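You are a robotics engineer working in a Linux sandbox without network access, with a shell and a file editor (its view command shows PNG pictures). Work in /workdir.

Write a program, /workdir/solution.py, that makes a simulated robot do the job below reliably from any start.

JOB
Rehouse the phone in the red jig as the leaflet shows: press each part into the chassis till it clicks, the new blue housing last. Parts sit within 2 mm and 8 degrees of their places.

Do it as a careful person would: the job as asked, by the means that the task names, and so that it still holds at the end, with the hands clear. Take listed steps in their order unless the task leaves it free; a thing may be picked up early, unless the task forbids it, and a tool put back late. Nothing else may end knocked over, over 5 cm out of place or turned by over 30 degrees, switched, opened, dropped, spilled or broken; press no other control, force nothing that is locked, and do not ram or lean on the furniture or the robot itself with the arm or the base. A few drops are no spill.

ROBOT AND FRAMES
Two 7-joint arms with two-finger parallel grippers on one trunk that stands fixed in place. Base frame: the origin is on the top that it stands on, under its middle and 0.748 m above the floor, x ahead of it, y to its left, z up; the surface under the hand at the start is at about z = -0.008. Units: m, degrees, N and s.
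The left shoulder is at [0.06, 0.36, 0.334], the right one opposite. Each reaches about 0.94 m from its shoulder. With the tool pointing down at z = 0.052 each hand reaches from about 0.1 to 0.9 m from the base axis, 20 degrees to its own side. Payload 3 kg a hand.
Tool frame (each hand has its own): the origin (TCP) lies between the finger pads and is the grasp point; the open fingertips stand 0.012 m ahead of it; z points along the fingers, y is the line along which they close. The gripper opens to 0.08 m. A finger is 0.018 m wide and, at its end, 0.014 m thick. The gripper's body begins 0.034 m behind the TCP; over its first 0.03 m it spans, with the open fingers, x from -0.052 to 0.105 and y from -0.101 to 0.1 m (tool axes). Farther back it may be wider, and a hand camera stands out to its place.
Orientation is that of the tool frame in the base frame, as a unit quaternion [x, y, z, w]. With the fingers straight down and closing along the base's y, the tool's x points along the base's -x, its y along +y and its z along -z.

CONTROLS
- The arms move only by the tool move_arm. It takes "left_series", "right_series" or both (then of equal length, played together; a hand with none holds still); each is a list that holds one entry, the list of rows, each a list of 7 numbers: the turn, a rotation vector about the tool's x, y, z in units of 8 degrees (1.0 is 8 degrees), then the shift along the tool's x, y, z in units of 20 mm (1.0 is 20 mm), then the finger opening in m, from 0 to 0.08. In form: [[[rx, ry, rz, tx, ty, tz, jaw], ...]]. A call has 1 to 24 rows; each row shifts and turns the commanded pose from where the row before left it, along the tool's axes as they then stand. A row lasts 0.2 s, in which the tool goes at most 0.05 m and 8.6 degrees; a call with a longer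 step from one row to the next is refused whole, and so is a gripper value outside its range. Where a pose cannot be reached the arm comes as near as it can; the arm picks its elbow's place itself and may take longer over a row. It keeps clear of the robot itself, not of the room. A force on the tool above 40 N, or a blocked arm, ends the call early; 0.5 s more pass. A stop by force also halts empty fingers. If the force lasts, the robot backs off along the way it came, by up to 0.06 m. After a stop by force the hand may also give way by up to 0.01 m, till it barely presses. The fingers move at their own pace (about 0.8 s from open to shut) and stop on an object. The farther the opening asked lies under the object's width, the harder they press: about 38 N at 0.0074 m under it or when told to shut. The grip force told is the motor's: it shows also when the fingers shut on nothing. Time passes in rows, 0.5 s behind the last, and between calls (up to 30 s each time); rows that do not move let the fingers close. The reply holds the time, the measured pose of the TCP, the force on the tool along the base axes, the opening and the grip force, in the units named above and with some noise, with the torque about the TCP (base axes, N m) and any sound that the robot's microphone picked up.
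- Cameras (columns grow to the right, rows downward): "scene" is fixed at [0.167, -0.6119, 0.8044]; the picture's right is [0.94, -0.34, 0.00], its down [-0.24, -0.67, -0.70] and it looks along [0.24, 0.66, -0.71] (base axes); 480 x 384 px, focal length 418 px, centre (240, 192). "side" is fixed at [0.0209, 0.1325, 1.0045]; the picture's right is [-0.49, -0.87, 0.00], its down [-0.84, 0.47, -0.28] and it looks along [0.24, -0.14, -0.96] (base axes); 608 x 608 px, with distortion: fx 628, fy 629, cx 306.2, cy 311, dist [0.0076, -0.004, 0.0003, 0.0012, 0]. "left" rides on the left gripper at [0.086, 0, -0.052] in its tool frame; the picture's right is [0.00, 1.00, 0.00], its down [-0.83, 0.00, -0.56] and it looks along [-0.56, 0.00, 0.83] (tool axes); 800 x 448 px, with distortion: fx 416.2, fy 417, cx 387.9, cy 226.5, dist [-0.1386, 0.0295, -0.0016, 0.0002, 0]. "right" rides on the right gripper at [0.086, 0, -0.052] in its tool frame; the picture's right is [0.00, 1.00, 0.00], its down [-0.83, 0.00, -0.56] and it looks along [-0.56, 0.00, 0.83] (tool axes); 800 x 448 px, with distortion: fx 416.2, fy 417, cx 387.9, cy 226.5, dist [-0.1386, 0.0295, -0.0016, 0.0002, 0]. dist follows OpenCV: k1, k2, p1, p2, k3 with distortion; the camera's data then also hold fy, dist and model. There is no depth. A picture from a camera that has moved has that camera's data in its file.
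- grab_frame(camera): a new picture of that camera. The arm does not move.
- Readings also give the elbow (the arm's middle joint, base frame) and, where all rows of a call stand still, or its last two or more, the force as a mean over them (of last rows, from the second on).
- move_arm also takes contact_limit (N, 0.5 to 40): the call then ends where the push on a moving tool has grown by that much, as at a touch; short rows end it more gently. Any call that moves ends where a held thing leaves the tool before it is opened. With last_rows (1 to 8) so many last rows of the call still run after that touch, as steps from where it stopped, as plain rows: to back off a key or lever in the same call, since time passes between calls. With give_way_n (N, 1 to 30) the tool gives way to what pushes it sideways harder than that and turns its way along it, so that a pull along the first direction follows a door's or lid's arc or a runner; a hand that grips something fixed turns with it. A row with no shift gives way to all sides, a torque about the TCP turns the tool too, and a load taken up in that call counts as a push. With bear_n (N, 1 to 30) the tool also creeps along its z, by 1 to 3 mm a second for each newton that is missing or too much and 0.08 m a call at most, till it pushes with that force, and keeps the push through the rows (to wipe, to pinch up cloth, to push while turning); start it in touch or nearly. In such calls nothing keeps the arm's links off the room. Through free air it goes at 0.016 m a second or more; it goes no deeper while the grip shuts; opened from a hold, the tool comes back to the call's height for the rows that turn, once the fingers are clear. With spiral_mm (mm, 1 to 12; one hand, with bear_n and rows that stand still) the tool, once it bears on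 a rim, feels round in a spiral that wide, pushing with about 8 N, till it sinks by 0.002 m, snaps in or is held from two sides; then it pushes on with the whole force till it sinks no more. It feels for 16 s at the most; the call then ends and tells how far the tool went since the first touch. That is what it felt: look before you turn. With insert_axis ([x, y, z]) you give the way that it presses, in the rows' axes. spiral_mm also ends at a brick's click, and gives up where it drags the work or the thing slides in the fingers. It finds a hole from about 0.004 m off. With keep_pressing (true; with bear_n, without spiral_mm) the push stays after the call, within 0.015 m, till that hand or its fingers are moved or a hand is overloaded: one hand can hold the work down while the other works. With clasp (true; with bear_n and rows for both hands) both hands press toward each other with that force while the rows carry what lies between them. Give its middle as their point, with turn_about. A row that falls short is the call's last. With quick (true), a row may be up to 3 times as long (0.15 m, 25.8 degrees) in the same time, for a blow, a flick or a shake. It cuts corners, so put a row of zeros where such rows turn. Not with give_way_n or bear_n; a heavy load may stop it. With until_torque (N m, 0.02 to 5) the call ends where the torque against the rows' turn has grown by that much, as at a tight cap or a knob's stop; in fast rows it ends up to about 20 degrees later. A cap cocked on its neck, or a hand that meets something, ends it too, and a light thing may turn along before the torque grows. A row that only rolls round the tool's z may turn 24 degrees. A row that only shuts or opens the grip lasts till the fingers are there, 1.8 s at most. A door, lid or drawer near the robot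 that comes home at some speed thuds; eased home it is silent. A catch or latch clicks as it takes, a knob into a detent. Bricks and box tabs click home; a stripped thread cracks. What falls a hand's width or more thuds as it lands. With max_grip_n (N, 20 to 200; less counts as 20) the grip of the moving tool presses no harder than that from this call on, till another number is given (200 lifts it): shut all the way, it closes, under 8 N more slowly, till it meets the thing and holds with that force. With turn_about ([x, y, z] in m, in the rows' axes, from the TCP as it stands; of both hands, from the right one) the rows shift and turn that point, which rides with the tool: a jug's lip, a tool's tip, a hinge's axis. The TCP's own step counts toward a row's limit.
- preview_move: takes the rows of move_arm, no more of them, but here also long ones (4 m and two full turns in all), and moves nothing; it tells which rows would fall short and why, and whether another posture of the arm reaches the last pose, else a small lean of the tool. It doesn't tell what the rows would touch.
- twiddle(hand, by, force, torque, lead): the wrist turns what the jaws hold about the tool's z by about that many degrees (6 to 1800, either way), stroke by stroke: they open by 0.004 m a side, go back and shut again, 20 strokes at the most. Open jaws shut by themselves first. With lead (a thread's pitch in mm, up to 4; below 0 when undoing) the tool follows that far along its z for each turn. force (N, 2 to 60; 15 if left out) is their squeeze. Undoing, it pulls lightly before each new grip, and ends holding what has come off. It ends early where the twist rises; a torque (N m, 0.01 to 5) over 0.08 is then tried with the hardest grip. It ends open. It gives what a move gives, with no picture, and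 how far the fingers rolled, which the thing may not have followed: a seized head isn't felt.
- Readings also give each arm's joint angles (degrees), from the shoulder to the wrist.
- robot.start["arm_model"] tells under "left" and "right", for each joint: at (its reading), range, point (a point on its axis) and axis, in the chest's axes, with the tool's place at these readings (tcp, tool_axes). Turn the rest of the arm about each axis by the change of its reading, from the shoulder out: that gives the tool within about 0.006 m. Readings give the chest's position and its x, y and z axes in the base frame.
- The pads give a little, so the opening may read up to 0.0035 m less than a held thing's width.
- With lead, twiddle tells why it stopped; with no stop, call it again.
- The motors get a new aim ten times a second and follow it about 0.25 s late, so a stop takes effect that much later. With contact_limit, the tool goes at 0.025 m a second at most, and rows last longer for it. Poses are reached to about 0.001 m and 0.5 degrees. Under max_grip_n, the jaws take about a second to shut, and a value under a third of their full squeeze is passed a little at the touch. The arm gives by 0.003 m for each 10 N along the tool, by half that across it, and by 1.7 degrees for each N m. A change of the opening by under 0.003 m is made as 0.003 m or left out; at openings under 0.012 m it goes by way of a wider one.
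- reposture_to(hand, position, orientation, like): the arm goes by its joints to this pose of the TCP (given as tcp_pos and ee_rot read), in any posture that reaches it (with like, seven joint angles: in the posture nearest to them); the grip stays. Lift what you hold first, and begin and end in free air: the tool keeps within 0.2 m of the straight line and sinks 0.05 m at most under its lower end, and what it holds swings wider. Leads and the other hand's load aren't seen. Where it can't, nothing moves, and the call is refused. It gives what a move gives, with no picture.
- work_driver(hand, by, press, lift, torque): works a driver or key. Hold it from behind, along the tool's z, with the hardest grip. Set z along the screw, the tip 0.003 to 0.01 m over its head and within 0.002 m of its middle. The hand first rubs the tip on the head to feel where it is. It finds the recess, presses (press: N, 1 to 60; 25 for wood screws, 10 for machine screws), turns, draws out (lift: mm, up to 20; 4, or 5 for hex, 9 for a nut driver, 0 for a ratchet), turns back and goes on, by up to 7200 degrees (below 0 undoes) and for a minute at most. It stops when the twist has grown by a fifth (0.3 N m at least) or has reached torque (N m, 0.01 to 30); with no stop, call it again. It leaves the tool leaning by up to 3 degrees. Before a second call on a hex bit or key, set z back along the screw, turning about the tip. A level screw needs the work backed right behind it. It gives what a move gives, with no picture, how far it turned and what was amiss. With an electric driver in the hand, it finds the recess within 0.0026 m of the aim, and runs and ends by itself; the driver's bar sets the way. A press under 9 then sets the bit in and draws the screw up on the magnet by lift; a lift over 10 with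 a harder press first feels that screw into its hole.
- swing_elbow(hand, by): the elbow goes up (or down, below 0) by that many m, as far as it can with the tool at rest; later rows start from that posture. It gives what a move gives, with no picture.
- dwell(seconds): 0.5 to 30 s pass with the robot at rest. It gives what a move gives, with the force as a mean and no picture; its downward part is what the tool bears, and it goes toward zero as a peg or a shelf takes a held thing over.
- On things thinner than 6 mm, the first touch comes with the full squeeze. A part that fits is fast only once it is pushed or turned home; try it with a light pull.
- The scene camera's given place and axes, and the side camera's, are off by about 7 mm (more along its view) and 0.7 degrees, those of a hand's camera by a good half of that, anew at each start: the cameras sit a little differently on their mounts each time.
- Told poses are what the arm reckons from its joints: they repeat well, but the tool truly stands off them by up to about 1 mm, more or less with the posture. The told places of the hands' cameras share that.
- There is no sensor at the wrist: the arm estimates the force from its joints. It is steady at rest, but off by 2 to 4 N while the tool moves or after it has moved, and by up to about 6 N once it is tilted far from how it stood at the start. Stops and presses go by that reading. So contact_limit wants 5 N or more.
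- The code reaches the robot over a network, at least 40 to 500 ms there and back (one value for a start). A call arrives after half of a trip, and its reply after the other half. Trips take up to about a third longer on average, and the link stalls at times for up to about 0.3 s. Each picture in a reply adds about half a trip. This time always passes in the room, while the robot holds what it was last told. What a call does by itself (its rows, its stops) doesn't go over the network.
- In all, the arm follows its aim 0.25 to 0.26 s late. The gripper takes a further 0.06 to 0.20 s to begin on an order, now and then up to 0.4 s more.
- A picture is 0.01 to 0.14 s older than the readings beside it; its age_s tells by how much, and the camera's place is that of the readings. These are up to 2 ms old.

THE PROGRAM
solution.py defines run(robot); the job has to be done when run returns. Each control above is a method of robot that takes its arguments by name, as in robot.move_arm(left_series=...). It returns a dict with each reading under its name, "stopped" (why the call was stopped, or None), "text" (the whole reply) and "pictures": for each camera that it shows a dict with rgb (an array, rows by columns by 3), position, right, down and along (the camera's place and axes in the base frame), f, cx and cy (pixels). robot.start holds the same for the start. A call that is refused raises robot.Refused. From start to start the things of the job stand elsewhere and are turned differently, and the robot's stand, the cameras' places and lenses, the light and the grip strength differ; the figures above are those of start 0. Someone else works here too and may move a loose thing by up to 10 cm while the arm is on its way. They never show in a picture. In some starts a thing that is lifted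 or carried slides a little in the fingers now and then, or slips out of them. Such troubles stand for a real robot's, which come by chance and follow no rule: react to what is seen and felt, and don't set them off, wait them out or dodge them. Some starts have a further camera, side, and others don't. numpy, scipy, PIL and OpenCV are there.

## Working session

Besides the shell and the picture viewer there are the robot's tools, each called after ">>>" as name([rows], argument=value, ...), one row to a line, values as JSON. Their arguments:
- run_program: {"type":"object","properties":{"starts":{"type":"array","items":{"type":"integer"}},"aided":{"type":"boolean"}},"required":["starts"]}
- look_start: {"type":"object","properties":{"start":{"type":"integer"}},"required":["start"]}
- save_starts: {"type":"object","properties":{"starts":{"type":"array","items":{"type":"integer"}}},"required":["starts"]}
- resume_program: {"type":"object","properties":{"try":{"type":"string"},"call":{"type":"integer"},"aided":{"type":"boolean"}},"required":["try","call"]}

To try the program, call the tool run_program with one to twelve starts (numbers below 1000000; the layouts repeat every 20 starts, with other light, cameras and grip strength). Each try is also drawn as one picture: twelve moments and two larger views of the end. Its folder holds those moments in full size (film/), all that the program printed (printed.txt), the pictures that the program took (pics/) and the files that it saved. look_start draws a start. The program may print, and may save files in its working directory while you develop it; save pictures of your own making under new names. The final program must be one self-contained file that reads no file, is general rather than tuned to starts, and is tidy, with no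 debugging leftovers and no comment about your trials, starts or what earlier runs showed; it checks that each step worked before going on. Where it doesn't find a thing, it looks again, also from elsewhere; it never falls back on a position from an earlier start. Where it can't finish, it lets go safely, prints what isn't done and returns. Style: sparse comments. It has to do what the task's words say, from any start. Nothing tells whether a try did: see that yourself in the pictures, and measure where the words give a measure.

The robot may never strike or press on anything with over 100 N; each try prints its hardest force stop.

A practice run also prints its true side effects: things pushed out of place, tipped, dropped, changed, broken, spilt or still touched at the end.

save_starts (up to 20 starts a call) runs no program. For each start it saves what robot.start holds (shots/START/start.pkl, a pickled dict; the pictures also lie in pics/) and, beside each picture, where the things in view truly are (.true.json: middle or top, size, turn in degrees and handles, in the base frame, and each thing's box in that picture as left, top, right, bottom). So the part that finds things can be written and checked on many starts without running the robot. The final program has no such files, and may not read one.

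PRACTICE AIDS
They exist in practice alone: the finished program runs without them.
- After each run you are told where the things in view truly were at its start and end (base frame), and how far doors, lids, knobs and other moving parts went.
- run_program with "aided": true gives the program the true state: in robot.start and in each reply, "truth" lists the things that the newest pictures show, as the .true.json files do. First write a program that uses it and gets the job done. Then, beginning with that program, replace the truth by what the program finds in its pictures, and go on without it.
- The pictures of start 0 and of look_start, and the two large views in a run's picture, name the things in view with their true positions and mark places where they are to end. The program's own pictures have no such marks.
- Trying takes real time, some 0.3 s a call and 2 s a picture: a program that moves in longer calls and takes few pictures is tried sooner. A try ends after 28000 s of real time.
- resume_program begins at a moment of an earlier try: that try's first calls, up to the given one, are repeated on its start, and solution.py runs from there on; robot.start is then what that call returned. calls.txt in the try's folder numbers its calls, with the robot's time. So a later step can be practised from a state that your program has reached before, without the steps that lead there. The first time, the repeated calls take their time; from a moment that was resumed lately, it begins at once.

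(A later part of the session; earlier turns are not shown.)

View /workdir/v/a.png

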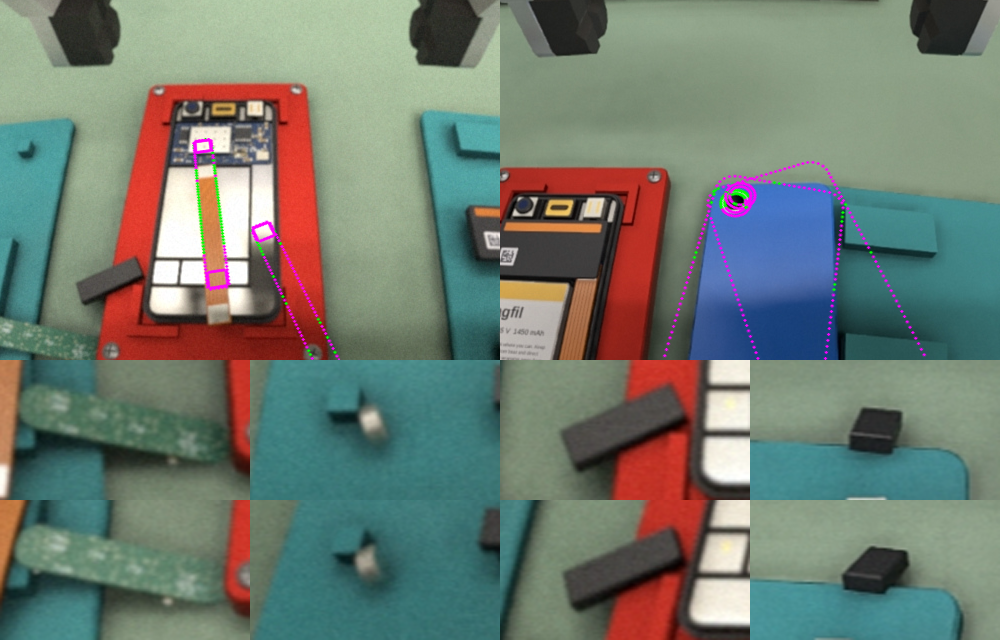

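```bash
cd /workdir && wc -l src/*.py && cat src/a_head.py src/b_see.py
```

```text
   85 src/a_head.py
  167 src/b_see.py
   99 src/c_models.py
  118 src/c_more.py
  147 src/d_arm.py
   59 src/d_room.py
  407 src/e_job.py
   20 src/z_trace.py
 1102 total
"""Rehouses the phone in the red jig. Lengths are in mm, angles in degrees, poses are 4x4 matrices."""
import re
from collections import namedtuple
from contextlib import suppress
from functools import partial
from itertools import chain, product

import cv2
import numpy as np
from scipy.ndimage import gaussian_filter1d
from scipy.spatial.transform import Rotation

COLOURS = dict(black=(45, 45, 48), metal=(170, 172, 172), white=(195, 195, 192), gold=(195, 150, 55),
               red=(175, 40, 38), orange=(195, 110, 45), green=(55, 110, 85), navy=(50, 62, 105),
               blue=(40, 88, 195), yellow=(205, 165, 30), teal=(48, 118, 128))

# What a part looks like from above, layer on layer. x is to the right, y toward the phone's top, z up from its foot:
# (colour, colour around it, x, y, width, length, corner radius, foot z, top z)
LOOKS = {
    'socket board': [('green', None, 0, 0, 51.5, 11.1, 5.55, .7, 1.1), ('metal', 'green', 0, -1.7, 8, 7.5, 0, 3.8, 3.8),
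                     ('white', 'green', 21, 1, 5, 4, 0, 1.8, 1.8)],
    'logic board': [('navy', None, 0, 0, 51.4, 27, 1.8, .8, 1), ('metal', 'navy', -6, 0, 20.9, 16.9, 0, 3.75, 3.75),
                    ('white', 'navy', 21, -9, 6, 5, 0, 1.8, 1.8)],
    'jack': [('white', None, 0, 0, 8, 10, 0, .2, 5), ('gold', 'white', -2, 0, 1, 6, 0, 5.15, 5.15),
             ('gold', 'white', 2, 0, 1, 6, 0, 5.15, 5.15)],
    'earpiece': [('black', None, 0, 0, 14, 10, 0, .4, 4.3), ('gold', 'black', 0, 0, 12.1, 8.1, 1.2, 4.6, 4.6),
                 ('black', 'gold', 0, 0, 8.8, 2.9, 1.45, 4.7, 4.7)],
    'camera': [('metal', None, 0, 0, 10, 10, 0, 5, 5), ('black', 'metal', 0, 0, 8.2, 8.2, 4.1, 5.2, 6.7)],
    'loudspeaker': [('black', None, 0, 0, 28, 10, 0, .4, 4.8), ('metal', 'black', 0, 0, 15.1, 8.1, 1.2, 5, 5)]
    + [('black', 'metal', x, 0, .9, 5, 0, 5.1, 5.1) for x in (-4, -2, 0, 2, 4)],
    'motor': [('metal', None, 0, 0, 9.8, 9.8, 4.9, 3.9, 3.9), ('red', 'metal', 0, 0, 6.9, 6.9, 3.45, 4.2, 4.2)],
    'link strip': [('orange', None, 0, 0, 9, 79, 0, 3.7, 3.7), ('metal', 'orange', 0, 35.5, 8, 7, 0, 3.85, 3.85),
                   ('metal', 'orange', 0, -35.5, 8, 7, 0, 3.85, 3.85)],
    'battery': [('white', None, 0, 0, 40, 48, 1.7, .6, 5.3), ('yellow', 'white', 0, 19.5, 38.3, 7.2, 0, 5.8, 5.8)],
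    'shield': [('black', None, 0, 0, 51.4, 27, 1.7, 4.7, 4.7), ('orange', 'black', 0, 9.55, 46.1, 4.1, 0, 5, 5),
               ('white', 'black', -17, -5, 8.15, 8.15, 0, 5, 5)],
    'housing': [('blue', None, 0, 0, 57.8, 122.9, 8.2, -.3, 7.6), ('white', 'blue', -17, 51, 13.1, 13.1, 6.55, 8.6, 8.6),
                ('black', 'white', -17, 51, 9.5, 9.5, 4.75, 8.6, 8.6)],
}

# seat: in the chassis's frame; grip: where the fingers take it, in its own frame; press: a point on its top;
# jaws: the fingertips' height and the gripped width for each turn of the hand against the part;
# slide, skew: how far off its middle, and how far askew, it may be gripped where room is short.
Part = namedtuple('Part', 'seat grip press jaws slide skew', defaults=[7, 0])
Grip = namedtuple('Grip', 'hand turn skew width jaw')


def boxy(height, width, length=None):
    return {turn: (height, size) for turn, size in zip((-180, -90, 0, 90, 180), (width, length) * 3) if size}


def circular(height, width):
    return dict.fromkeys(range(-180, 181, 15), (height, width))


PARTS = {  # in the leaflet's order
    'socket board': Part((0, -52.7, 2.95), (0, -1.7), (0, -1.7, 3.9), boxy(1.8, 8.8, 7.5)),
    'logic board': Part((0, 30.57, 2.95), (-6, 0), (-2, 0, 4.1), boxy(2.3, 21, 17), 10),
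    'earpiece': Part((0, 51.12, 2.95), (0, 0), (0, 0, 4.6), boxy(1.6, 14, 10)),
    'jack': Part((17, 51.12, 2.95), (0, 0), (1, 0, 5.1), boxy(2.5, 8, 10)),
    'camera': Part((-17, 51.12, 2.95), (0, 0), (0, 0, 6.8), circular(5.3, 8.4) | boxy(2.8, 10, 10)),
    'motor': Part((-20.75, -40.07, 2.95), (0, 0), (0, 0, 4.1), circular(1.6, 9.8)),
    'loudspeaker': Part((.3, -40.07, 2.95), (0, 0), (0, 0, 4.9), boxy(2.2, 28, 10)),
    'link strip': Part((21, -15.1, 3.3), (0, 0), (0, 0, 3.8), boxy(1.5, 9), 36),
    'battery': Part((-5.7, -9, 2.95), (0, 0), (0, 0, 5.7), boxy(3, 40, 48), 18),
    'shield': Part((0, 30.57, 4), (0, 0), (0, 0, 5), boxy(2.2, 51.4, 27), 14),
    'housing': Part((0, 0, 2.95), (0, 0), (0, 0, 8.4), boxy(3, 58), 45, 22),
}
TIP = 12  # from the tool's centre to the fingertips
TABLE, MAT, PEDESTAL = -9.3, -3.3, 3.7  # levels in the chassis's frame
# The table, the jig's plate and brackets, the chassis's ribs and rim: x, y, top, width, length
BENCH = [(0, 0, TABLE, 3000, 3000), (0, 0, .7, 93.4, 158.4), (0, -57, 3.7, 72, 23), (0, 57, 3.7, 72, 23), (0, 0, 4.3, 56, 121),
         (-27.5, 0, 5.5, 3, 115), (27.5, 0, 5.5, 3, 115), (0, -60, 5.5, 50, 3), (0, 60, 5.5, 50, 3)]


class Trouble(Exception):
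    """A step did not work."""


class Lost(Exception):
    """A part is nowhere to be seen."""


class Cramped(Trouble):
    """The hand cannot get at a part."""


def pose(x=0., y=0., z=0., yaw=0., pitch=0., roll=0.):
    T = np.eye(4)
    T[:3, :3] = Rotation.from_euler('ZYX', [yaw, pitch, roll], degrees=True).as_matrix()
    T[:3, 3] = x, y, z
    return T


def numbers(T):
    return np.r_[T[:3, 3], Rotation.from_matrix(T[:3, :3]).as_euler('ZYX', degrees=True)]


def level(T, z):
    """A pose laid flat at height z."""
    return pose(*T[:2, 3], z, numbers(T)[3])


def apply(T, points):
    return np.asarray(points, float) @ T[:3, :3].T + T[:3, 3]


def best(candidates):
    return max(candidates, key=lambda candidate: candidate[0])


def wrap(angle, period=360):
    return (angle + period / 2) % period - period / 2


inv = np.linalg.inv


def contrast(inside, outside):
    """The way the colour changes across an edge; between two bright colours only the hue is dependable."""
    if outside is None:
        return np.zeros(3)
    colours = np.array([COLOURS[inside], COLOURS[outside]], float)
    step = colours[1] - colours[0]
    if colours.max(1).min() > 150:
        step -= step.mean()
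    return step / np.linalg.norm(step)


def line(start, end, normal, foot, top, step, pitch=1.5):
    """Edge samples, a row each: x, y, outward normal, foot z, top z, colour step along the normal (zero: any)."""
    n = max(2, round(np.linalg.norm(np.subtract(end, start)) / pitch))
    xy = np.linspace(start, end, 2 * n + 1)[1::2]
    return np.c_[xy, np.tile([*normal, foot, top, *step], (n, 1))]


def outline(colour, around, x, y, width, length, radius, foot, top):
    step, pitch, rows = contrast(colour, around), np.sqrt(width + length) / 6, []
    half = np.array([width, length]) / 2
    straight = half - max(radius, .4)
    for k, normal in enumerate(np.array([[1, 0], [0, 1], [-1, 0], [0, -1]])):
        across = np.array([-normal[1], normal[0]])
        middle, reach = (x, y) + half * normal, straight * across
        if np.linalg.norm(reach) > .3:
            rows.append(line(middle - reach, middle + reach, normal, foot, top, step, pitch))
        for a in np.linspace(k, k + 1, 2 * round(1.5 * radius / pitch) + 1)[1::2] * np.pi / 2:
            ray = np.array([np.cos(a), np.sin(a)])
            rows.append([[*((x, y) + (half - radius) * (normal + across) + radius * ray), *ray, foot, top, *step]])
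    return np.vstack(rows)


class View:
    """A picture with its camera's model."""

    def __init__(self, picture, mount=None, hand=None, gap=None):
        self.image = picture['rgb'].astype(np.float32)
        self.told = np.eye(4)
        self.told[:3, :3] = Rotation.from_matrix(np.array([picture[k] for k in ('right', 'down', 'along')]).T).as_matrix()
        self.told[:3, 3] = np.array(picture['position']) * 1000
        self.focal = np.array([picture['f'], picture.get('fy', picture['f'])])
        self.centre = np.array([picture['cx'], picture['cy']])
        self.lens = picture.get('dist', np.zeros(5))
        self.hand, self.gap = hand, gap
        self.camera = self.told if mount is None else self.told @ mount

    def pixels(self, points):
        """Where points given in the camera's frame show."""
        xy = np.clip(points[..., :2] / np.maximum(points[..., 2:], 1), -1.6, 1.6)
        x, y = xy[..., 0], xy[..., 1]
        k1, k2, p1, p2, k3 = self.lens
        r = x * x + y * y
        gain = 1 + r * (k1 + r * (k2 + r * k3))
        bent = [x * gain + 2 * p1 * x * y + p2 * (r + 2 * x * x), y * gain + p1 * (r + 2 * y * y) + 2 * p2 * x * y]
        return np.stack(bent, -1) * self.focal + self.centre

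    def shows(self, points, margin=4):
        """Which points, given in the camera's frame, are in the picture and not behind a finger."""
        uv = self.pixels(points)
        inside = np.all((uv > margin) & (uv < np.array(self.image.shape[1::-1]) - 1 - margin), -1)
        if self.hand is not None:
            to_hand = inv(self.hand) @ self.camera
            eye, points = to_hand[:3, 3], apply(to_hand, points)
            for x in (9.5, 3, -3, -9.5):
                share = (eye[0] - x) / np.maximum(eye[0] - points[..., 0], 1e-3)
                hit = eye + (points - eye) * share[..., None]
                side = abs(hit[..., 1]) - self.gap / 2
                inside &= ~((share < 1) & (hit[..., 2] < 13) & (side > -.7) & (side < 17 + np.maximum(-hit[..., 2], 0)))
        return inside

    def plan(self, T, half, grain):
        """The plane z = 0 of T as seen from above, and which of it shows."""
        x, y = np.meshgrid(*(np.arange(-n, n + 1) * grain for n in np.round(np.divide(half, grain))))
        points = apply(inv(self.camera) @ T, np.stack([x, y, 0 * x], -1))
        return cv2.remap(self.image, self.pixels(points).astype(np.float32), None, cv2.INTER_LINEAR,
                         borderMode=cv2.BORDER_REPLICATE), self.shows(points)

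    def edges(self, model, T, radius, hidden=True):
        """Finds the model's edges within radius pixels; T is its pose in the camera's frame."""
        eye = inv(T)[:3, 3]
        facing = ((eye[:2] - model[:, :2]) * model[:, 2:4]).sum(1) > 0
        points = np.c_[model[:, :2], np.where(facing, model[:, 4], model[:, 5])]
        keep = ~np.isnan(points[:, 2])
        if hidden:
            keep &= self.shows(apply(T, np.nan_to_num(points)))
        model, points = model[keep], points[keep]
        if not len(model):
            return points, np.zeros((0, 2)), np.zeros((0, 2)), np.zeros(0)
        outward = np.c_[model[:, 2:4], np.zeros(len(model))]
        uv = self.pixels(apply(T, points))
        along = self.pixels(apply(T, points + .1 * np.cross(outward, [0, 0, 1]))) - uv
        along /= np.linalg.norm(along, axis=1, keepdims=True) + 1e-12
        normal = along[:, ::-1] * [1, -1]
        normal *= np.sign((normal * (self.pixels(apply(T, points + .1 * outward)) - uv)).sum(1, keepdims=True))
        offsets = np.arange(-radius - 2, radius + 2.01, .25)
        rays = uv[:, None] + normal[:, None] * offsets[:, None]
        profile = sum(cv2.remap(self.image, (rays + k * along[:, None]).astype(np.float32), None, cv2.INTER_LINEAR,
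                                borderMode=cv2.BORDER_REPLICATE) for k in (-1, 0, 1)) / 3
        slope = 4 * gaussian_filter1d(profile, 2.8, axis=1, order=1)
        step = model[:, None, 6:9]
        strength = np.where(step.any(2), (slope * step).sum(2), np.linalg.norm(slope, axis=2))
        inner = strength[:, 8:-8]
        peaks = np.where((inner >= strength[:, 7:-9]) & (inner >= strength[:, 9:-7]), inner, 0)
        best = (peaks * (1 - .5 * (offsets[8:-8] / radius) ** 2)).argmax(1)
        rows = np.arange(len(best))
        a, b, c = (strength[rows, best + k] for k in (7, 8, 9))
        offset = offsets[best + 8] + .25 * np.clip(.5 * (a - c) / (a - 2 * b + c - 1e-9), -1, 1)
        return points, uv + normal * offset[:, None], normal, np.clip((peaks[rows, best] - 3) / 5, 0, 1)


def fit(scene, spread, radii):
    """Fits the numbers x, of about the given spread, so that the edges of scene(x) lie on those in the pictures.

    scene(x) lists (view, edge model, pose in the camera's frame, whether fingers can hide it).
    Returns x and, for each entry, how many edge samples matched and how many should show.
    """
    spread = np.array(spread, float)
    x = np.zeros(len(spread))
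    for radius in radii:
        found = [view.edges(model, T, radius, hidden) for view, model, T, hidden in scene(x * spread)]

        def misses(x):
            return [((view.pixels(apply(T, points)) - uv) * normal).sum(1)
                    for (view, _, T, _), (points, uv, normal, _) in zip(scene(x * spread), found)]

        miss = np.concatenate(misses(x))
        slopes = np.array([(np.concatenate(misses(x + d)) - miss) * 1e3 for d in np.eye(len(x)) / 1e3]).T
        trust, step = np.concatenate([f[3] for f in found]), np.zeros(len(x))
        for scale in np.geomspace(radius, max(radius / 5, .4), 6):
            weight = trust / (scale ** 2 + (miss + slopes @ step) ** 2)
            step = -np.linalg.solve(slopes.T * weight @ slopes + np.eye(len(x)), slopes.T * weight @ miss + x)
        x = x + step
    return x * spread, np.array([[(f[3] * (abs(m) < .9)).sum(), len(m)] for f, m in zip(found, misses(x))])
```

```bash
cd /workdir && cat src/c_models.py src/c_more.py
```

```text
def chassis_edges():
    floor, rib, rim = 2.95, 4.55, 5.5
    to_floor, to_jig = contrast('black', 'metal'), np.array([.7, -.7, 0])
    rows = [line((-10, side * 61.4), (10, side * 61.4), (0, side), 0, 3.5, to_jig, 1) for side in (-1, 1)]
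    rows += [line((side * 28.85, -42), (side * 28.85, 42), (side, 0), 0, 3.5, to_jig, 2) for side in (-1, 1)]
    across = [(-58.6, 1, -19, 19, rim), (-46.81, -1, -24, 14, rib), (-45.37, 1, -12, 13, rib), (-34.78, -1, -12, 13, rib),
              (-33.35, 1, -24, 13, rib), (15.32, -1, -24, 13, rib), (16.75, 1, -24, 14, rib), (44.39, -1, -24, 24, rib)]
    lengthwise = [(-26.06, 1, -31, 42, rim), (26.06, -1, -50, 42, rim), (14.65, -1, -31, 14, rib), (16.03, 1, -44, 15, rib),
                  (-15.45, -1, -43, -36, rib), (-14.04, 1, -43, -36, rib)]
    for left, right in (-22.34, -11.72), (-7.35, 7.35), (12.72, 21.34):
        across += [(45.81, 1, left + 1, right - 1, rib), (56.43, -1, left + 1, right - 1, rib)]
        lengthwise += [(left, 1, 48, 54, rib), (right, -1, 48, 54, rib)]
    rows += [line((a, y), (b, y), (0, side), floor, top, to_floor) for y, side, a, b, top in across]
    rows += [line((x, a), (x, b), (side, 0), floor, top, to_floor) for x, side, a, b, top in lengthwise]
    return np.vstack(rows)


def finger_edges(side):
    """The back and the end of a pad, on the finger's face toward the camera."""
    return np.vstack([line((side * 9.42, -5), (side * 9.42, 8), (side, 0), 0, 0, contrast('black', 'white'), .6),
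                      line((side * 2.5, 9.5), (side * 8.5, 9.5), (0, 1), 0, 0, contrast('black', 'white'), .3)])


FINGERS = {side: finger_edges(side) for side in (-1, 1)}
EDGES = {name: np.vstack([outline(*layer) for layer in layers]) for name, layers in LOOKS.items()}
CHASSIS = chassis_edges()
JIG = outline('red', 'white', 0, 0, 93.4, 158.4, 5, np.nan, 0)
JIG[:, 6:] = -.7, .7, 0


def covers(name, points, margin=0):
    """Which points, given in a part's frame, lie over or under it."""
    return np.all(abs(points[..., :2]) < np.array(LOOKS[name][0][4:6]) / 2 + margin, -1)


def phone_edges(names):
    """The edges of the chassis with these parts in it."""
    model = CHASSIS
    for name in names:
        x, y, z = PARTS[name].seat
        model = np.vstack([model[~covers(name, model[:, :2] - (x, y), 1)], EDGES[name] + [x, y, 0, 0, z, z, 0, 0, 0]])
    return model[model[:, 6:].any(1)]


def drawing(name, surface, grain):
    half = np.round((np.array(LOOKS[name][0][4:6]) / 2 + 3) / grain).astype(int)
    x, y = np.meshgrid(*(np.arange(-3 * n - 1, 3 * n + 2) * grain / 3 for n in half))
    image = np.full((*x.shape, 3), surface, np.float32)
    for colour, _, cx, cy, width, length, radius, _, _ in LOOKS[name]:
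        corner = np.maximum([abs(x - cx) - width / 2 + radius, abs(y - cy) - length / 2 + radius], 0)
        image[np.hypot(*corner) <= radius] = COLOURS[colour]
    return cv2.GaussianBlur(cv2.resize(image, tuple(2 * half + 1), interpolation=cv2.INTER_AREA), (0, 0), .8)


def drawings(name, *surfaces):
    """Templates of a part on a mat and on other surfaces."""
    return [partial(drawing, name, surface) for surface in (COLOURS['teal'], *surfaces)]


def snapshot(view, name, T):
    """A template cut out of a picture."""
    return lambda grain: view.plan(T @ pose(z=LOOKS[name][0][8]), np.divide(LOOKS[name][0][4:6], 2), grain)[0]


def spot(view, name, guess, reach, turn, others=(), templates=None):
    """The best likeness of a part within reach and turn of a guess, off the other parts: (score, pose)."""
    size, top = np.hypot(*LOOKS[name][0][4:6]), LOOKS[name][1][8]
    plane = guess @ pose(z=top)
    grain = max((view.camera[2, 3] - plane[2, 3]) / view.focal[0], size / 90, reach / 400)
    image, shown = view.plan(plane, [reach + size / 2 + 5] * 2, grain)
    turn = min(turn, dict(motor=0, camera=44).get(name, turn))
    side, steps = len(image), int(np.ceil(turn * (size + 8) / 420))
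    points = np.dstack([*(np.indices(shown.shape)[::-1] - side // 2) * grain, np.zeros(shown.shape)])
    for other, T in others:
        shown &= ~covers(other, apply(inv(T) @ plane, points))
    models, found = [template(grain) for template in templates or drawings(name)], [(-1, guess)]
    for yaw in np.linspace(-turn, turn, 2 * steps + 1):
        M = cv2.getRotationMatrix2D((side // 2, side // 2), yaw, 1)
        turned, valid = (cv2.warpAffine(a, M, (side, side)) for a in (image, shown.astype(np.uint8)))
        left, up, width, height = cv2.boundingRect(valid)
        turned, valid = (a[up:up + height, left:left + width] for a in (turned, valid))
        for model in models:
            rows, columns = model.shape[:2]
            if height < rows or width < columns:
                continue
            inner = np.s_[rows // 2:height - rows // 2, columns // 2:width - columns // 2]
            mean = cv2.blur(turned, (columns, rows))[inner]
            variance = (cv2.blur(turned ** 2, (columns, rows))[inner] - mean ** 2).sum(2)
            tint, expected = model.mean((0, 1)), model.var((0, 1)).sum()
            score = cv2.matchTemplate(turned, model, cv2.TM_CCOEFF) / (rows * columns)
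            score /= np.sqrt(expected * np.maximum(variance, expected / 4))
            cosine = mean @ tint / (np.linalg.norm(mean, axis=2) * np.linalg.norm(tint) + 1)
            score = (score - 1.5 * np.maximum(np.arccos(np.minimum(cosine, 1)) - .12, 0)) * valid[inner]
            _, peak, _, (x, y) = cv2.minMaxLoc(score)
            shift = np.array([x + left + columns // 2, y + up + rows // 2]) - side // 2
            found.append((peak, plane @ pose(yaw=yaw) @ pose(*shift * grain, -top)))
    return best(found)


def locate(views, model, guess, spread, radii=(6, 4, 2.5, 1.5)):
    """Refines a pose in the base frame. Returns the least share of the edges that matched in a view, and the pose."""
    def scene(x):
        T, drifts = guess @ pose(*x[:len(spread)]), np.r_[x[len(spread):], 0, 0, 0].reshape(-1, 3)
        return [(view, model, inv(view.camera) @ pose(*drift) @ T, True) for view, drift in zip(views, drifts)]

    x, count = fit(scene, spread + [.05] * 3 * (len(views) - 1), radii)
    return min(count[:, 0] / np.maximum(count[:, 1], 20)), guess @ pose(*x[:len(spread)])


def surfaces(view):
    """The colours of the jig and the table."""
    return COLOURS['red'], np.median(view.image, (0, 1))


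def patches(view, colour, z):
    """The red or teal patches at height z: (pose, width, length)."""
    origin = pose(300, 0, z)
    image, shown = view.plan(origin, (450, 950), 2)
    r, g, b = np.moveaxis(image / (image.sum(2, keepdims=True) + 20), 2, 0)
    mask = shown & (r - g > .15 if colour == 'red' else (np.minimum(g, b) - r > .11) & (abs(g - b) < .09))
    mask = cv2.morphologyEx(mask.astype(np.uint8), cv2.MORPH_CLOSE, np.ones((5, 5)))
    for contour in cv2.findContours(mask, cv2.RETR_EXTERNAL, cv2.CHAIN_APPROX_SIMPLE)[0]:
        (x, y), (width, length), yaw = cv2.minAreaRect(contour)
        if width > length:
            width, length, yaw = length, width, yaw + 90
        yield origin @ pose(2 * x - 450, 2 * y - 950, 0, wrap(yaw + 90, 180) - 90), 2 * width, 2 * length


def find_jig(views):
    found = [(30 - abs(width - 93) - abs(length - 158), T) for view in views for T, width, length in patches(view, 'red', 5)]
    return best(found + [(0, None)])[1]


def relief(a, b):
    """Points on what two views show that were taken side by side."""
    if (inv(a.camera) @ b.camera)[0, 3] < 0:
        a, b = b, a
    u, v = np.meshgrid(np.arange(-560, 440), np.arange(-230, 230))
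    base = (inv(a.camera) @ b.camera)[:3, 3]
    axes = a.camera[:3, :3] @ Rotation.from_rotvec(np.cross([1, 0, 0], base / base[0])).as_matrix()
    rays = np.stack([u / 420, v / 420, np.ones(u.shape)], -1) @ axes.T
    images = [cv2.remap(view.image, view.pixels(rays @ view.camera[:3, :3]).astype(np.float32), None,
                        cv2.INTER_LINEAR).astype(np.uint8) for view in (a, b)]
    shift = cv2.StereoSGBM_create(32, 128, 5, P1=600, P2=2400, disp12MaxDiff=1, uniquenessRatio=20,
                                  speckleWindowSize=100, speckleRange=1).compute(*images) / 16
    good = (shift > 32) & (abs(cv2.Sobel(images[0], cv2.CV_32F, 1, 0)).max(2) > 60)
    points = a.camera[:3, 3] + rays[good] * (420 * base[0] / shift[good])[:, None]
    return points[a.shows(apply(inv(a.camera), points)) & b.shows(apply(inv(b.camera), points))]


def locate_camera(views, jig):
    """Fits the fingers and the level jig. Returns the camera's error, the chassis and the share of its edges that matched."""
    mount = np.eye(4)

    def scene(x):
        items = []
        for view, drift in zip(views, (np.eye(4), pose(*x[10:16]))):
            to_camera = inv(view.told @ mount @ pose(*x[:6]))
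            items += [(view, model, to_camera @ view.hand @ pose(8.85, side * view.gap / 2, 0, 90, 0, 90), False)
                      for side, model in FINGERS.items()]
            items += [(view, model, to_camera @ jig @ pose(*x[6:10]) @ drift, True) for model in models]
        return items

    for models, radii in ([JIG], (40, 20, 10, 5)), ([JIG, CHASSIS], (3, 2)), ([CHASSIS], (2, 1.5)):
        x, count = fit(scene, [3] * 3 + [.4] * 3 + [5] * 4 + [.1] * 3 + [.02] * 3, radii)
        mount, jig = mount @ pose(*x[:6]), jig @ pose(*x[6:10])
    trace('calib', numbers(mount), numbers(jig)[:4], count[:, 0] / count[:, 1])  #D
    return mount, jig, count[-1, 0] / max(count[-1, 1], 20)


def locate_tilted(views, name, guess):
    """Fits a part that looks like the guess in the first view, but may lie higher, lower or tilted."""
    sight = guess[:3, 3] - views[0].camera[:3, 3]
    fits, radii = [], (10, 6, 4, 2.5, 1.5)
    for rise in range(6, -15, -3):
        start = pose(*sight * rise / sight[2]) @ guess
        fits.append(locate(views, EDGES[name], start, [2, 2, 2, 5], radii))
        for slopes in (0, 0), (-.4, 0), (.4, 0), (0, -.3), (0, .3):
            axes = guess[:3, :2].T + np.outer(slopes, sight / sight[2])
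            start[:3, :3] = Rotation.align_vectors(axes, np.eye(3)[:2], np.square(LOOKS[name][0][4:6]))[0].as_matrix()
            share, found = locate(views, EDGES[name], start, [2, 2, 2, 5, 8, 8], radii)
            fits.append((share - .06, found))
    return best(fits)


def locate_stray(views, name, near, snapshot):
    """Finds a part that lies face up somewhere near a place. Returns how sure that is, and its pose."""
    fits = []
    for templates, checked in (([snapshot], []), (drawings(name, *surfaces(views[0])), [])) * 3:
        _, guess = spot(views[0], name, near, 70, 85, checked, templates)
        checked.append((name, guess))
        share, found = locate_tilted(views, name, guess)
        likeness = max(spot(view, name, found, 0, 0, templates=[snapshot])[0] for view in views)
        trace('    cand %.2f %.2f' % (share, likeness))  #D
        fits.append(((share + likeness) / 2, found))
        if fits[-1][0] > .75:
            break
    return best(fits)


def locate_held(view, name, held, skew=0):
    """Refines a part's pose in the tool's frame across the line of sight, which is all that one picture tells well."""
    pivot, fits = pose(*apply(inv(held), (0, 0, TIP))[:2]), []
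    for turn in np.linspace(0, skew, int(abs(skew) / 2) + 1):
        guess = held @ pivot @ pose(yaw=turn) @ inv(pivot)
        T = inv(view.camera) @ view.hand @ guess
        sight = inv(T)[:3, 3] / np.linalg.norm(T[:3, 3])
        sideways = np.cross(sight, [0, 0, 1]) / np.hypot(*sight[:2])
        across = np.array([sideways, np.cross(sight, sideways)])
        for spread, radii in (.5, (5, 3, 2, 1.5)), (2, (16, 10, 5, 3, 1.5)):
            x, count = fit(lambda x: [(view, EDGES[name], T @ pose(*x[:2] @ across, x[2]), True)], [.5, spread, 1], radii)
            fits.append((*count[0], guess @ pose(*x[:2] @ across, x[2])))
    matched, shown, found = best(fits)
    trace('  held', numbers(inv(held) @ found)[:4], round(matched / max(shown, 20), 2))  #D
    return matched / max(shown, 20), found
```

```bash
cd /workdir && cat src/d_arm.py src/d_room.py
```

```text
def above(T, x=0., y=0., z=0., turn=0., pitch=0.):
    """The tool with its fingertips' lowest edge at a point of T, closing along T's x, its camera on the side of T's -y."""
    return T @ pose(x, y, z, 90 + turn, pitch) @ pose(-7 * np.sign(pitch), 0, TIP) @ np.diag([-1., 1, -1, 1])


HIGH_VIEW, LOW_VIEW = pose(z=-90), pose(10, 0, -16)  # where the hand looks from before a grip


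def between(A, B, share):
    T = np.eye(4)
    T[:3, :3] = A[:3, :3] @ Rotation.from_rotvec(share * stride(A, B)[0], degrees=True).as_matrix()
    T[:3, 3] = A[:3, 3] + np.round(share * (B[:3, 3] - A[:3, 3]), 1)
    return T


def stride(A, B):
    """The turn and the shift from A to B, in A's axes."""
    T = inv(A) @ B
    return Rotation.from_matrix(T[:3, :3]).as_rotvec(degrees=True), T[:3, 3]


class Arm:
    def __init__(self, robot, name):
        self.robot, self.name, self.side = robot, name, 1 if name == 'left' else -1
        self.base = np.array(robot.start['arm_model'][name]['point'][0][:2]) * 1000
        self.mount, self.told_mounts, self.clicks = np.eye(4), [], 0
        self.dice = np.random.default_rng(0)
        self.read(robot.start)
        self.aim, self.jaw = self.at, 80

    def read(self, reply):
        self.at = pose(*np.array(reply[self.name + '_tcp_pos']) * 1000)
        self.at[:3, :3] = Rotation.from_quat(reply[self.name + '_ee_rot']).as_matrix()
        self.gap = reply[self.name + '_finger_gap'] * 1000
        self.force = np.array(reply[self.name + '_ft_force'])
        self.joints = reply[self.name + '_joint angles']
        heard = ''.join(re.findall('heard.*', reply['text']))
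        self.clicks += heard.count('snap') - heard.count('pop')
        self.reply = reply; trace_reply(self, reply)  #D

    def series(self, poses):
        steps = [stride(A, B) for A, B in zip(poses, poses[1:])]
        return {self.name + '_series': [[np.r_[turn / 8, shift / 20, self.jaw / 1000].tolist() for turn, shift in steps]]}

    def play(self, *targets, jaw=None, rest=0, step=40):
        """Aims at the targets in turn, in straight lines. Tells whether the arm was free to follow."""
        self.jaw = self.jaw if jaw is None else float(np.clip(jaw, 0, 80))
        poses = [self.aim]
        for target in targets:
            start = poses[-1]
            turn, shift = map(np.linalg.norm, stride(start, target))
            n = max(1, int(np.ceil(max(turn / 8, shift / step) - .02)))
            poses += [between(start, target, (i + 1) / n) for i in range(n)]
        poses += poses[-1:] * rest
        for i in range(0, len(poses) - 1, 24):
            reply = self.robot.move_arm(max_grip_n=20, **self.series(poses[i:i + 25]))
            self.read(reply)
            self.aim = poses[i:i + 25][-1]
            if reply['stopped'] or re.search('measured one|out of reach', reply['text']):
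                self.aim = self.at
                return False
        return True

    def arrived(self):
        turn, shift = map(np.linalg.norm, stride(self.aim, self.at))
        return turn < 1.2 and shift < 1.6

    def move(self, *targets, jaw=None, rest=2, step=40):
        """Moves through free air. After a touch the robot may have changed its own aim, which is made up for here."""
        free = self.play(*targets, jaw=jaw, rest=rest, step=step)
        for _ in range(3):
            if free and not self.arrived():
                trace('  late', stride(self.aim, self.at), self.force)  #D
                free = self.play(rest=1)
            if free and self.arrived():
                return
            if not free or np.linalg.norm(self.force) > 10:
                break
            trace('  RESYNC', stride(self.aim, self.at), self.force)  #D
            self.aim = self.at
            free = self.play(targets[-1], rest=2, step=5)
        raise Trouble(f'the {self.name} arm was stopped')

    def swing(self, target):
        """Poses on an arc round the arm's own foot."""
        (r0, a0), (r1, a1) = ((np.hypot(x, y), np.arctan2(y, x)) for x, y in (T[:2, 3] - self.base for T in (self.aim, target)))
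        poses = []
        for share in np.linspace(0, 1, int(abs(a1 - a0) / .4) + 2)[1:]:
            angle = a0 + share * (a1 - a0)
            poses.append(between(self.aim, target, share))
            poses[-1][:2, 3] = self.base + (r0 + share * (r1 - r0)) * np.array([np.cos(angle), np.sin(angle)])
        return poses

    def outward(self, hand):
        """From the arm's foot to its wrist, seen from above."""
        return apply(hand, (0, 0, -207))[:2] - self.base

    def eased(self, hand):
        """Close to its own foot the arm has to lean the hand outward."""
        x, y = self.outward(hand)
        lean = np.clip((340 - np.hypot(x, y)) / 3.6, 0, 40) / np.hypot(x, y)
        leant = hand.copy()
        leant[:3, :3] = Rotation.from_rotvec([-y * lean, x * lean, 0], degrees=True).as_matrix() @ hand[:3, :3]
        return leant

    def raise_elbow(self):
        if abs(self.joints[1]) > 12 and abs(self.joints[2]) > 35:
            old = self.reply[self.name + '_joint angles']  #D
            with suppress(self.robot.Refused):
                self.read(self.robot.swing_elbow(hand=self.name, by=.3))
            trace('  elbow', old, self.reply[self.name + '_joint angles'])  #D

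    def settle(self, target, within, tries=6):
        """The arm lands a little differently each time: tries till x, y, z and yaw are within their bounds."""
        bias = np.zeros(6)
        for i in range(tries):
            miss = numbers(inv(self.at @ pose(z=TIP)) @ target @ pose(z=TIP))
            if np.all(abs(miss[:4]) <= np.multiply(within, 1 + i / tries)) or self.force[2] > 4:
                break
            bias += .4 * np.clip(miss, -1, 1)
            if not self.play(target @ pose(*bias + self.dice.uniform(-1, 1, 6) * [.2, .2, .1, .05, .15, .15])):
                raise Trouble(f'the {self.name} arm was stopped')
        trace('   settle', i, miss)  #D

    def grip(self, jaw):
        for _ in range(4):
            before = self.gap
            if self.play(jaw=jaw, rest=1) and (abs(self.gap - self.jaw) < 1 or abs(self.gap - before) < .5):
                break

    def reaches(self, *targets):
        try:
            text = self.robot.preview_move(**self.series([self.aim, *targets]))['text']
        except self.robot.Refused:
            return False
        self.why = trace_why(text, len(targets))  #D
        return 'every row is in reach' in text

    def look(self):
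        picture = self.robot.grab_frame(camera=self.name)['pictures'][self.name]
        view = View(picture, self.mount, gap=self.gap)
        self.told_mounts.append(numbers(inv(self.at) @ view.told))
        view.hand = view.told @ inv(pose(*np.median(self.told_mounts, 0)))
        trace_view(self, view, picture)  #D
        return view


def underside(width, jaw):
    """Points on the fingertips as they close from an opening to a width, and on the gripper's body and camera."""
    ys = np.outer((-1, 1), np.linspace(width / 2 + 1, jaw / 2 + 14, 6)).ravel()
    return np.array([*product((-7, -3.5, 0, 3.5, 7), ys, [TIP]), *product((-9, 9), ys, [TIP - 2]),
                     *product((-9, 0, 9), (-jaw / 2 - 22, jaw / 2 + 22), [-10]),
                     *product((-25, 25), range(-100, 101, 20), [-34]), *product((70, 105), range(-45, 46, 15), [-34])])


class Ground:
    """What stands on the table, as blocks with steep sides: (pose of the top, width, length)."""

    def __init__(self, blocks):
        self.frames = np.array([inv(T)[:3] for T, _, _ in blocks])
        self.halves = np.array([block[1:] for block in blocks])[..., None] / 2

    def depth(self, T, points):
        """How far the points, given in the frame T, would have to rise to be clear of it."""
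        local = self.frames @ T @ np.c_[points, np.ones(len(points))].T
        outside = np.maximum(abs(local[:, :2]) - self.halves, 0).max(1)
        return (-local[:, 2] - 5 * outside).max()


def block(name, T):
    return T @ pose(z=PARTS[name].press[2] - .3), *LOOKS[name][0][4:6]


def grips(name, stray, pitches=(0, -10, -18, 12, 24, 36)):
    """The ways to hold a part, and more of them for one that is off its pedestal: (cost, grip)."""
    part = PARTS[name]
    slides = np.linspace(-1, 1, 5) if stray else [0] + [1 if part.skew else .6] * (part.slide > 20)
    for turn, pitch, slide, skew, lift in product(part.jaws, pitches, slides, {0, part.skew, -part.skew}, range(1 + stray)):
        height, width = part.jaws[turn]
        if pitch and abs(slide) > .5 and part.slide < 15 or lift and height + lift > part.press[2] - 1.5:
            continue
        x, y, _ = apply(pose(*part.grip, 0, turn % 180), (0, slide * part.slide, 0))
        hand = above(np.eye(4), x, y, height + lift - (abs(pitch) / 4 if skew else 0), turn + skew, pitch)
        cost = abs(turn) / 60 + (turn % 90 > 0) + abs(pitch) / 8 + 1.5 * abs(slide) + abs(skew) / 3 + 2 * lift
        yield cost, Grip(hand, turn + skew, skew, width, max(width + abs(skew) * .55 + 4, 13))


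def way_out(name, place, ground):
    """The nearest pose that a part can slide to and be gripped at, and the ways to lay the shut fingers on it for that."""
    holds = [(grip.hand, underside(grip.width, grip.jaw + 6)) for _, grip in grips(name, True, [0]) if grip.turn % 90 == 0]
    x, y, top = PARTS[name].press
    touches = [(abs(turn) / 60 + abs(dx) / 4 + abs(dy) / 4, Grip(above(np.eye(4), x + dx, y + dy, top, turn), turn, 0, 0, 0))
               for turn, dx, dy in product(range(-90, 91, 15), (-6, 0, 6), (-6, 0, 6))]
    foot, fingers = EDGES[name][::2, :3] * (.9, .95, 0), underside(0, 0)
    give = max(ground.depth(place, foot), 0) + 1.5
    ways = {angle: [t for t in touches if ground.depth(place @ t[1].hand, fingers) < 0] for angle in np.radians(range(0, 360, 15))}
    for distance in range(4, 121, 4):
        for angle in ways:
            end = place @ pose(distance * np.cos(angle), distance * np.sin(angle))
            free = ways[angle] and ground.depth(end, foot) < give
            ways[angle] = [t for t in ways[angle] if free and ground.depth(end @ t[1].hand, fingers) < 0]
            if ways[angle] and distance > 6 and any(ground.depth(end @ hand, points) < 0 for hand, points in holds):
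                return end, ways[angle]
    raise Cramped('it is hemmed in')
```

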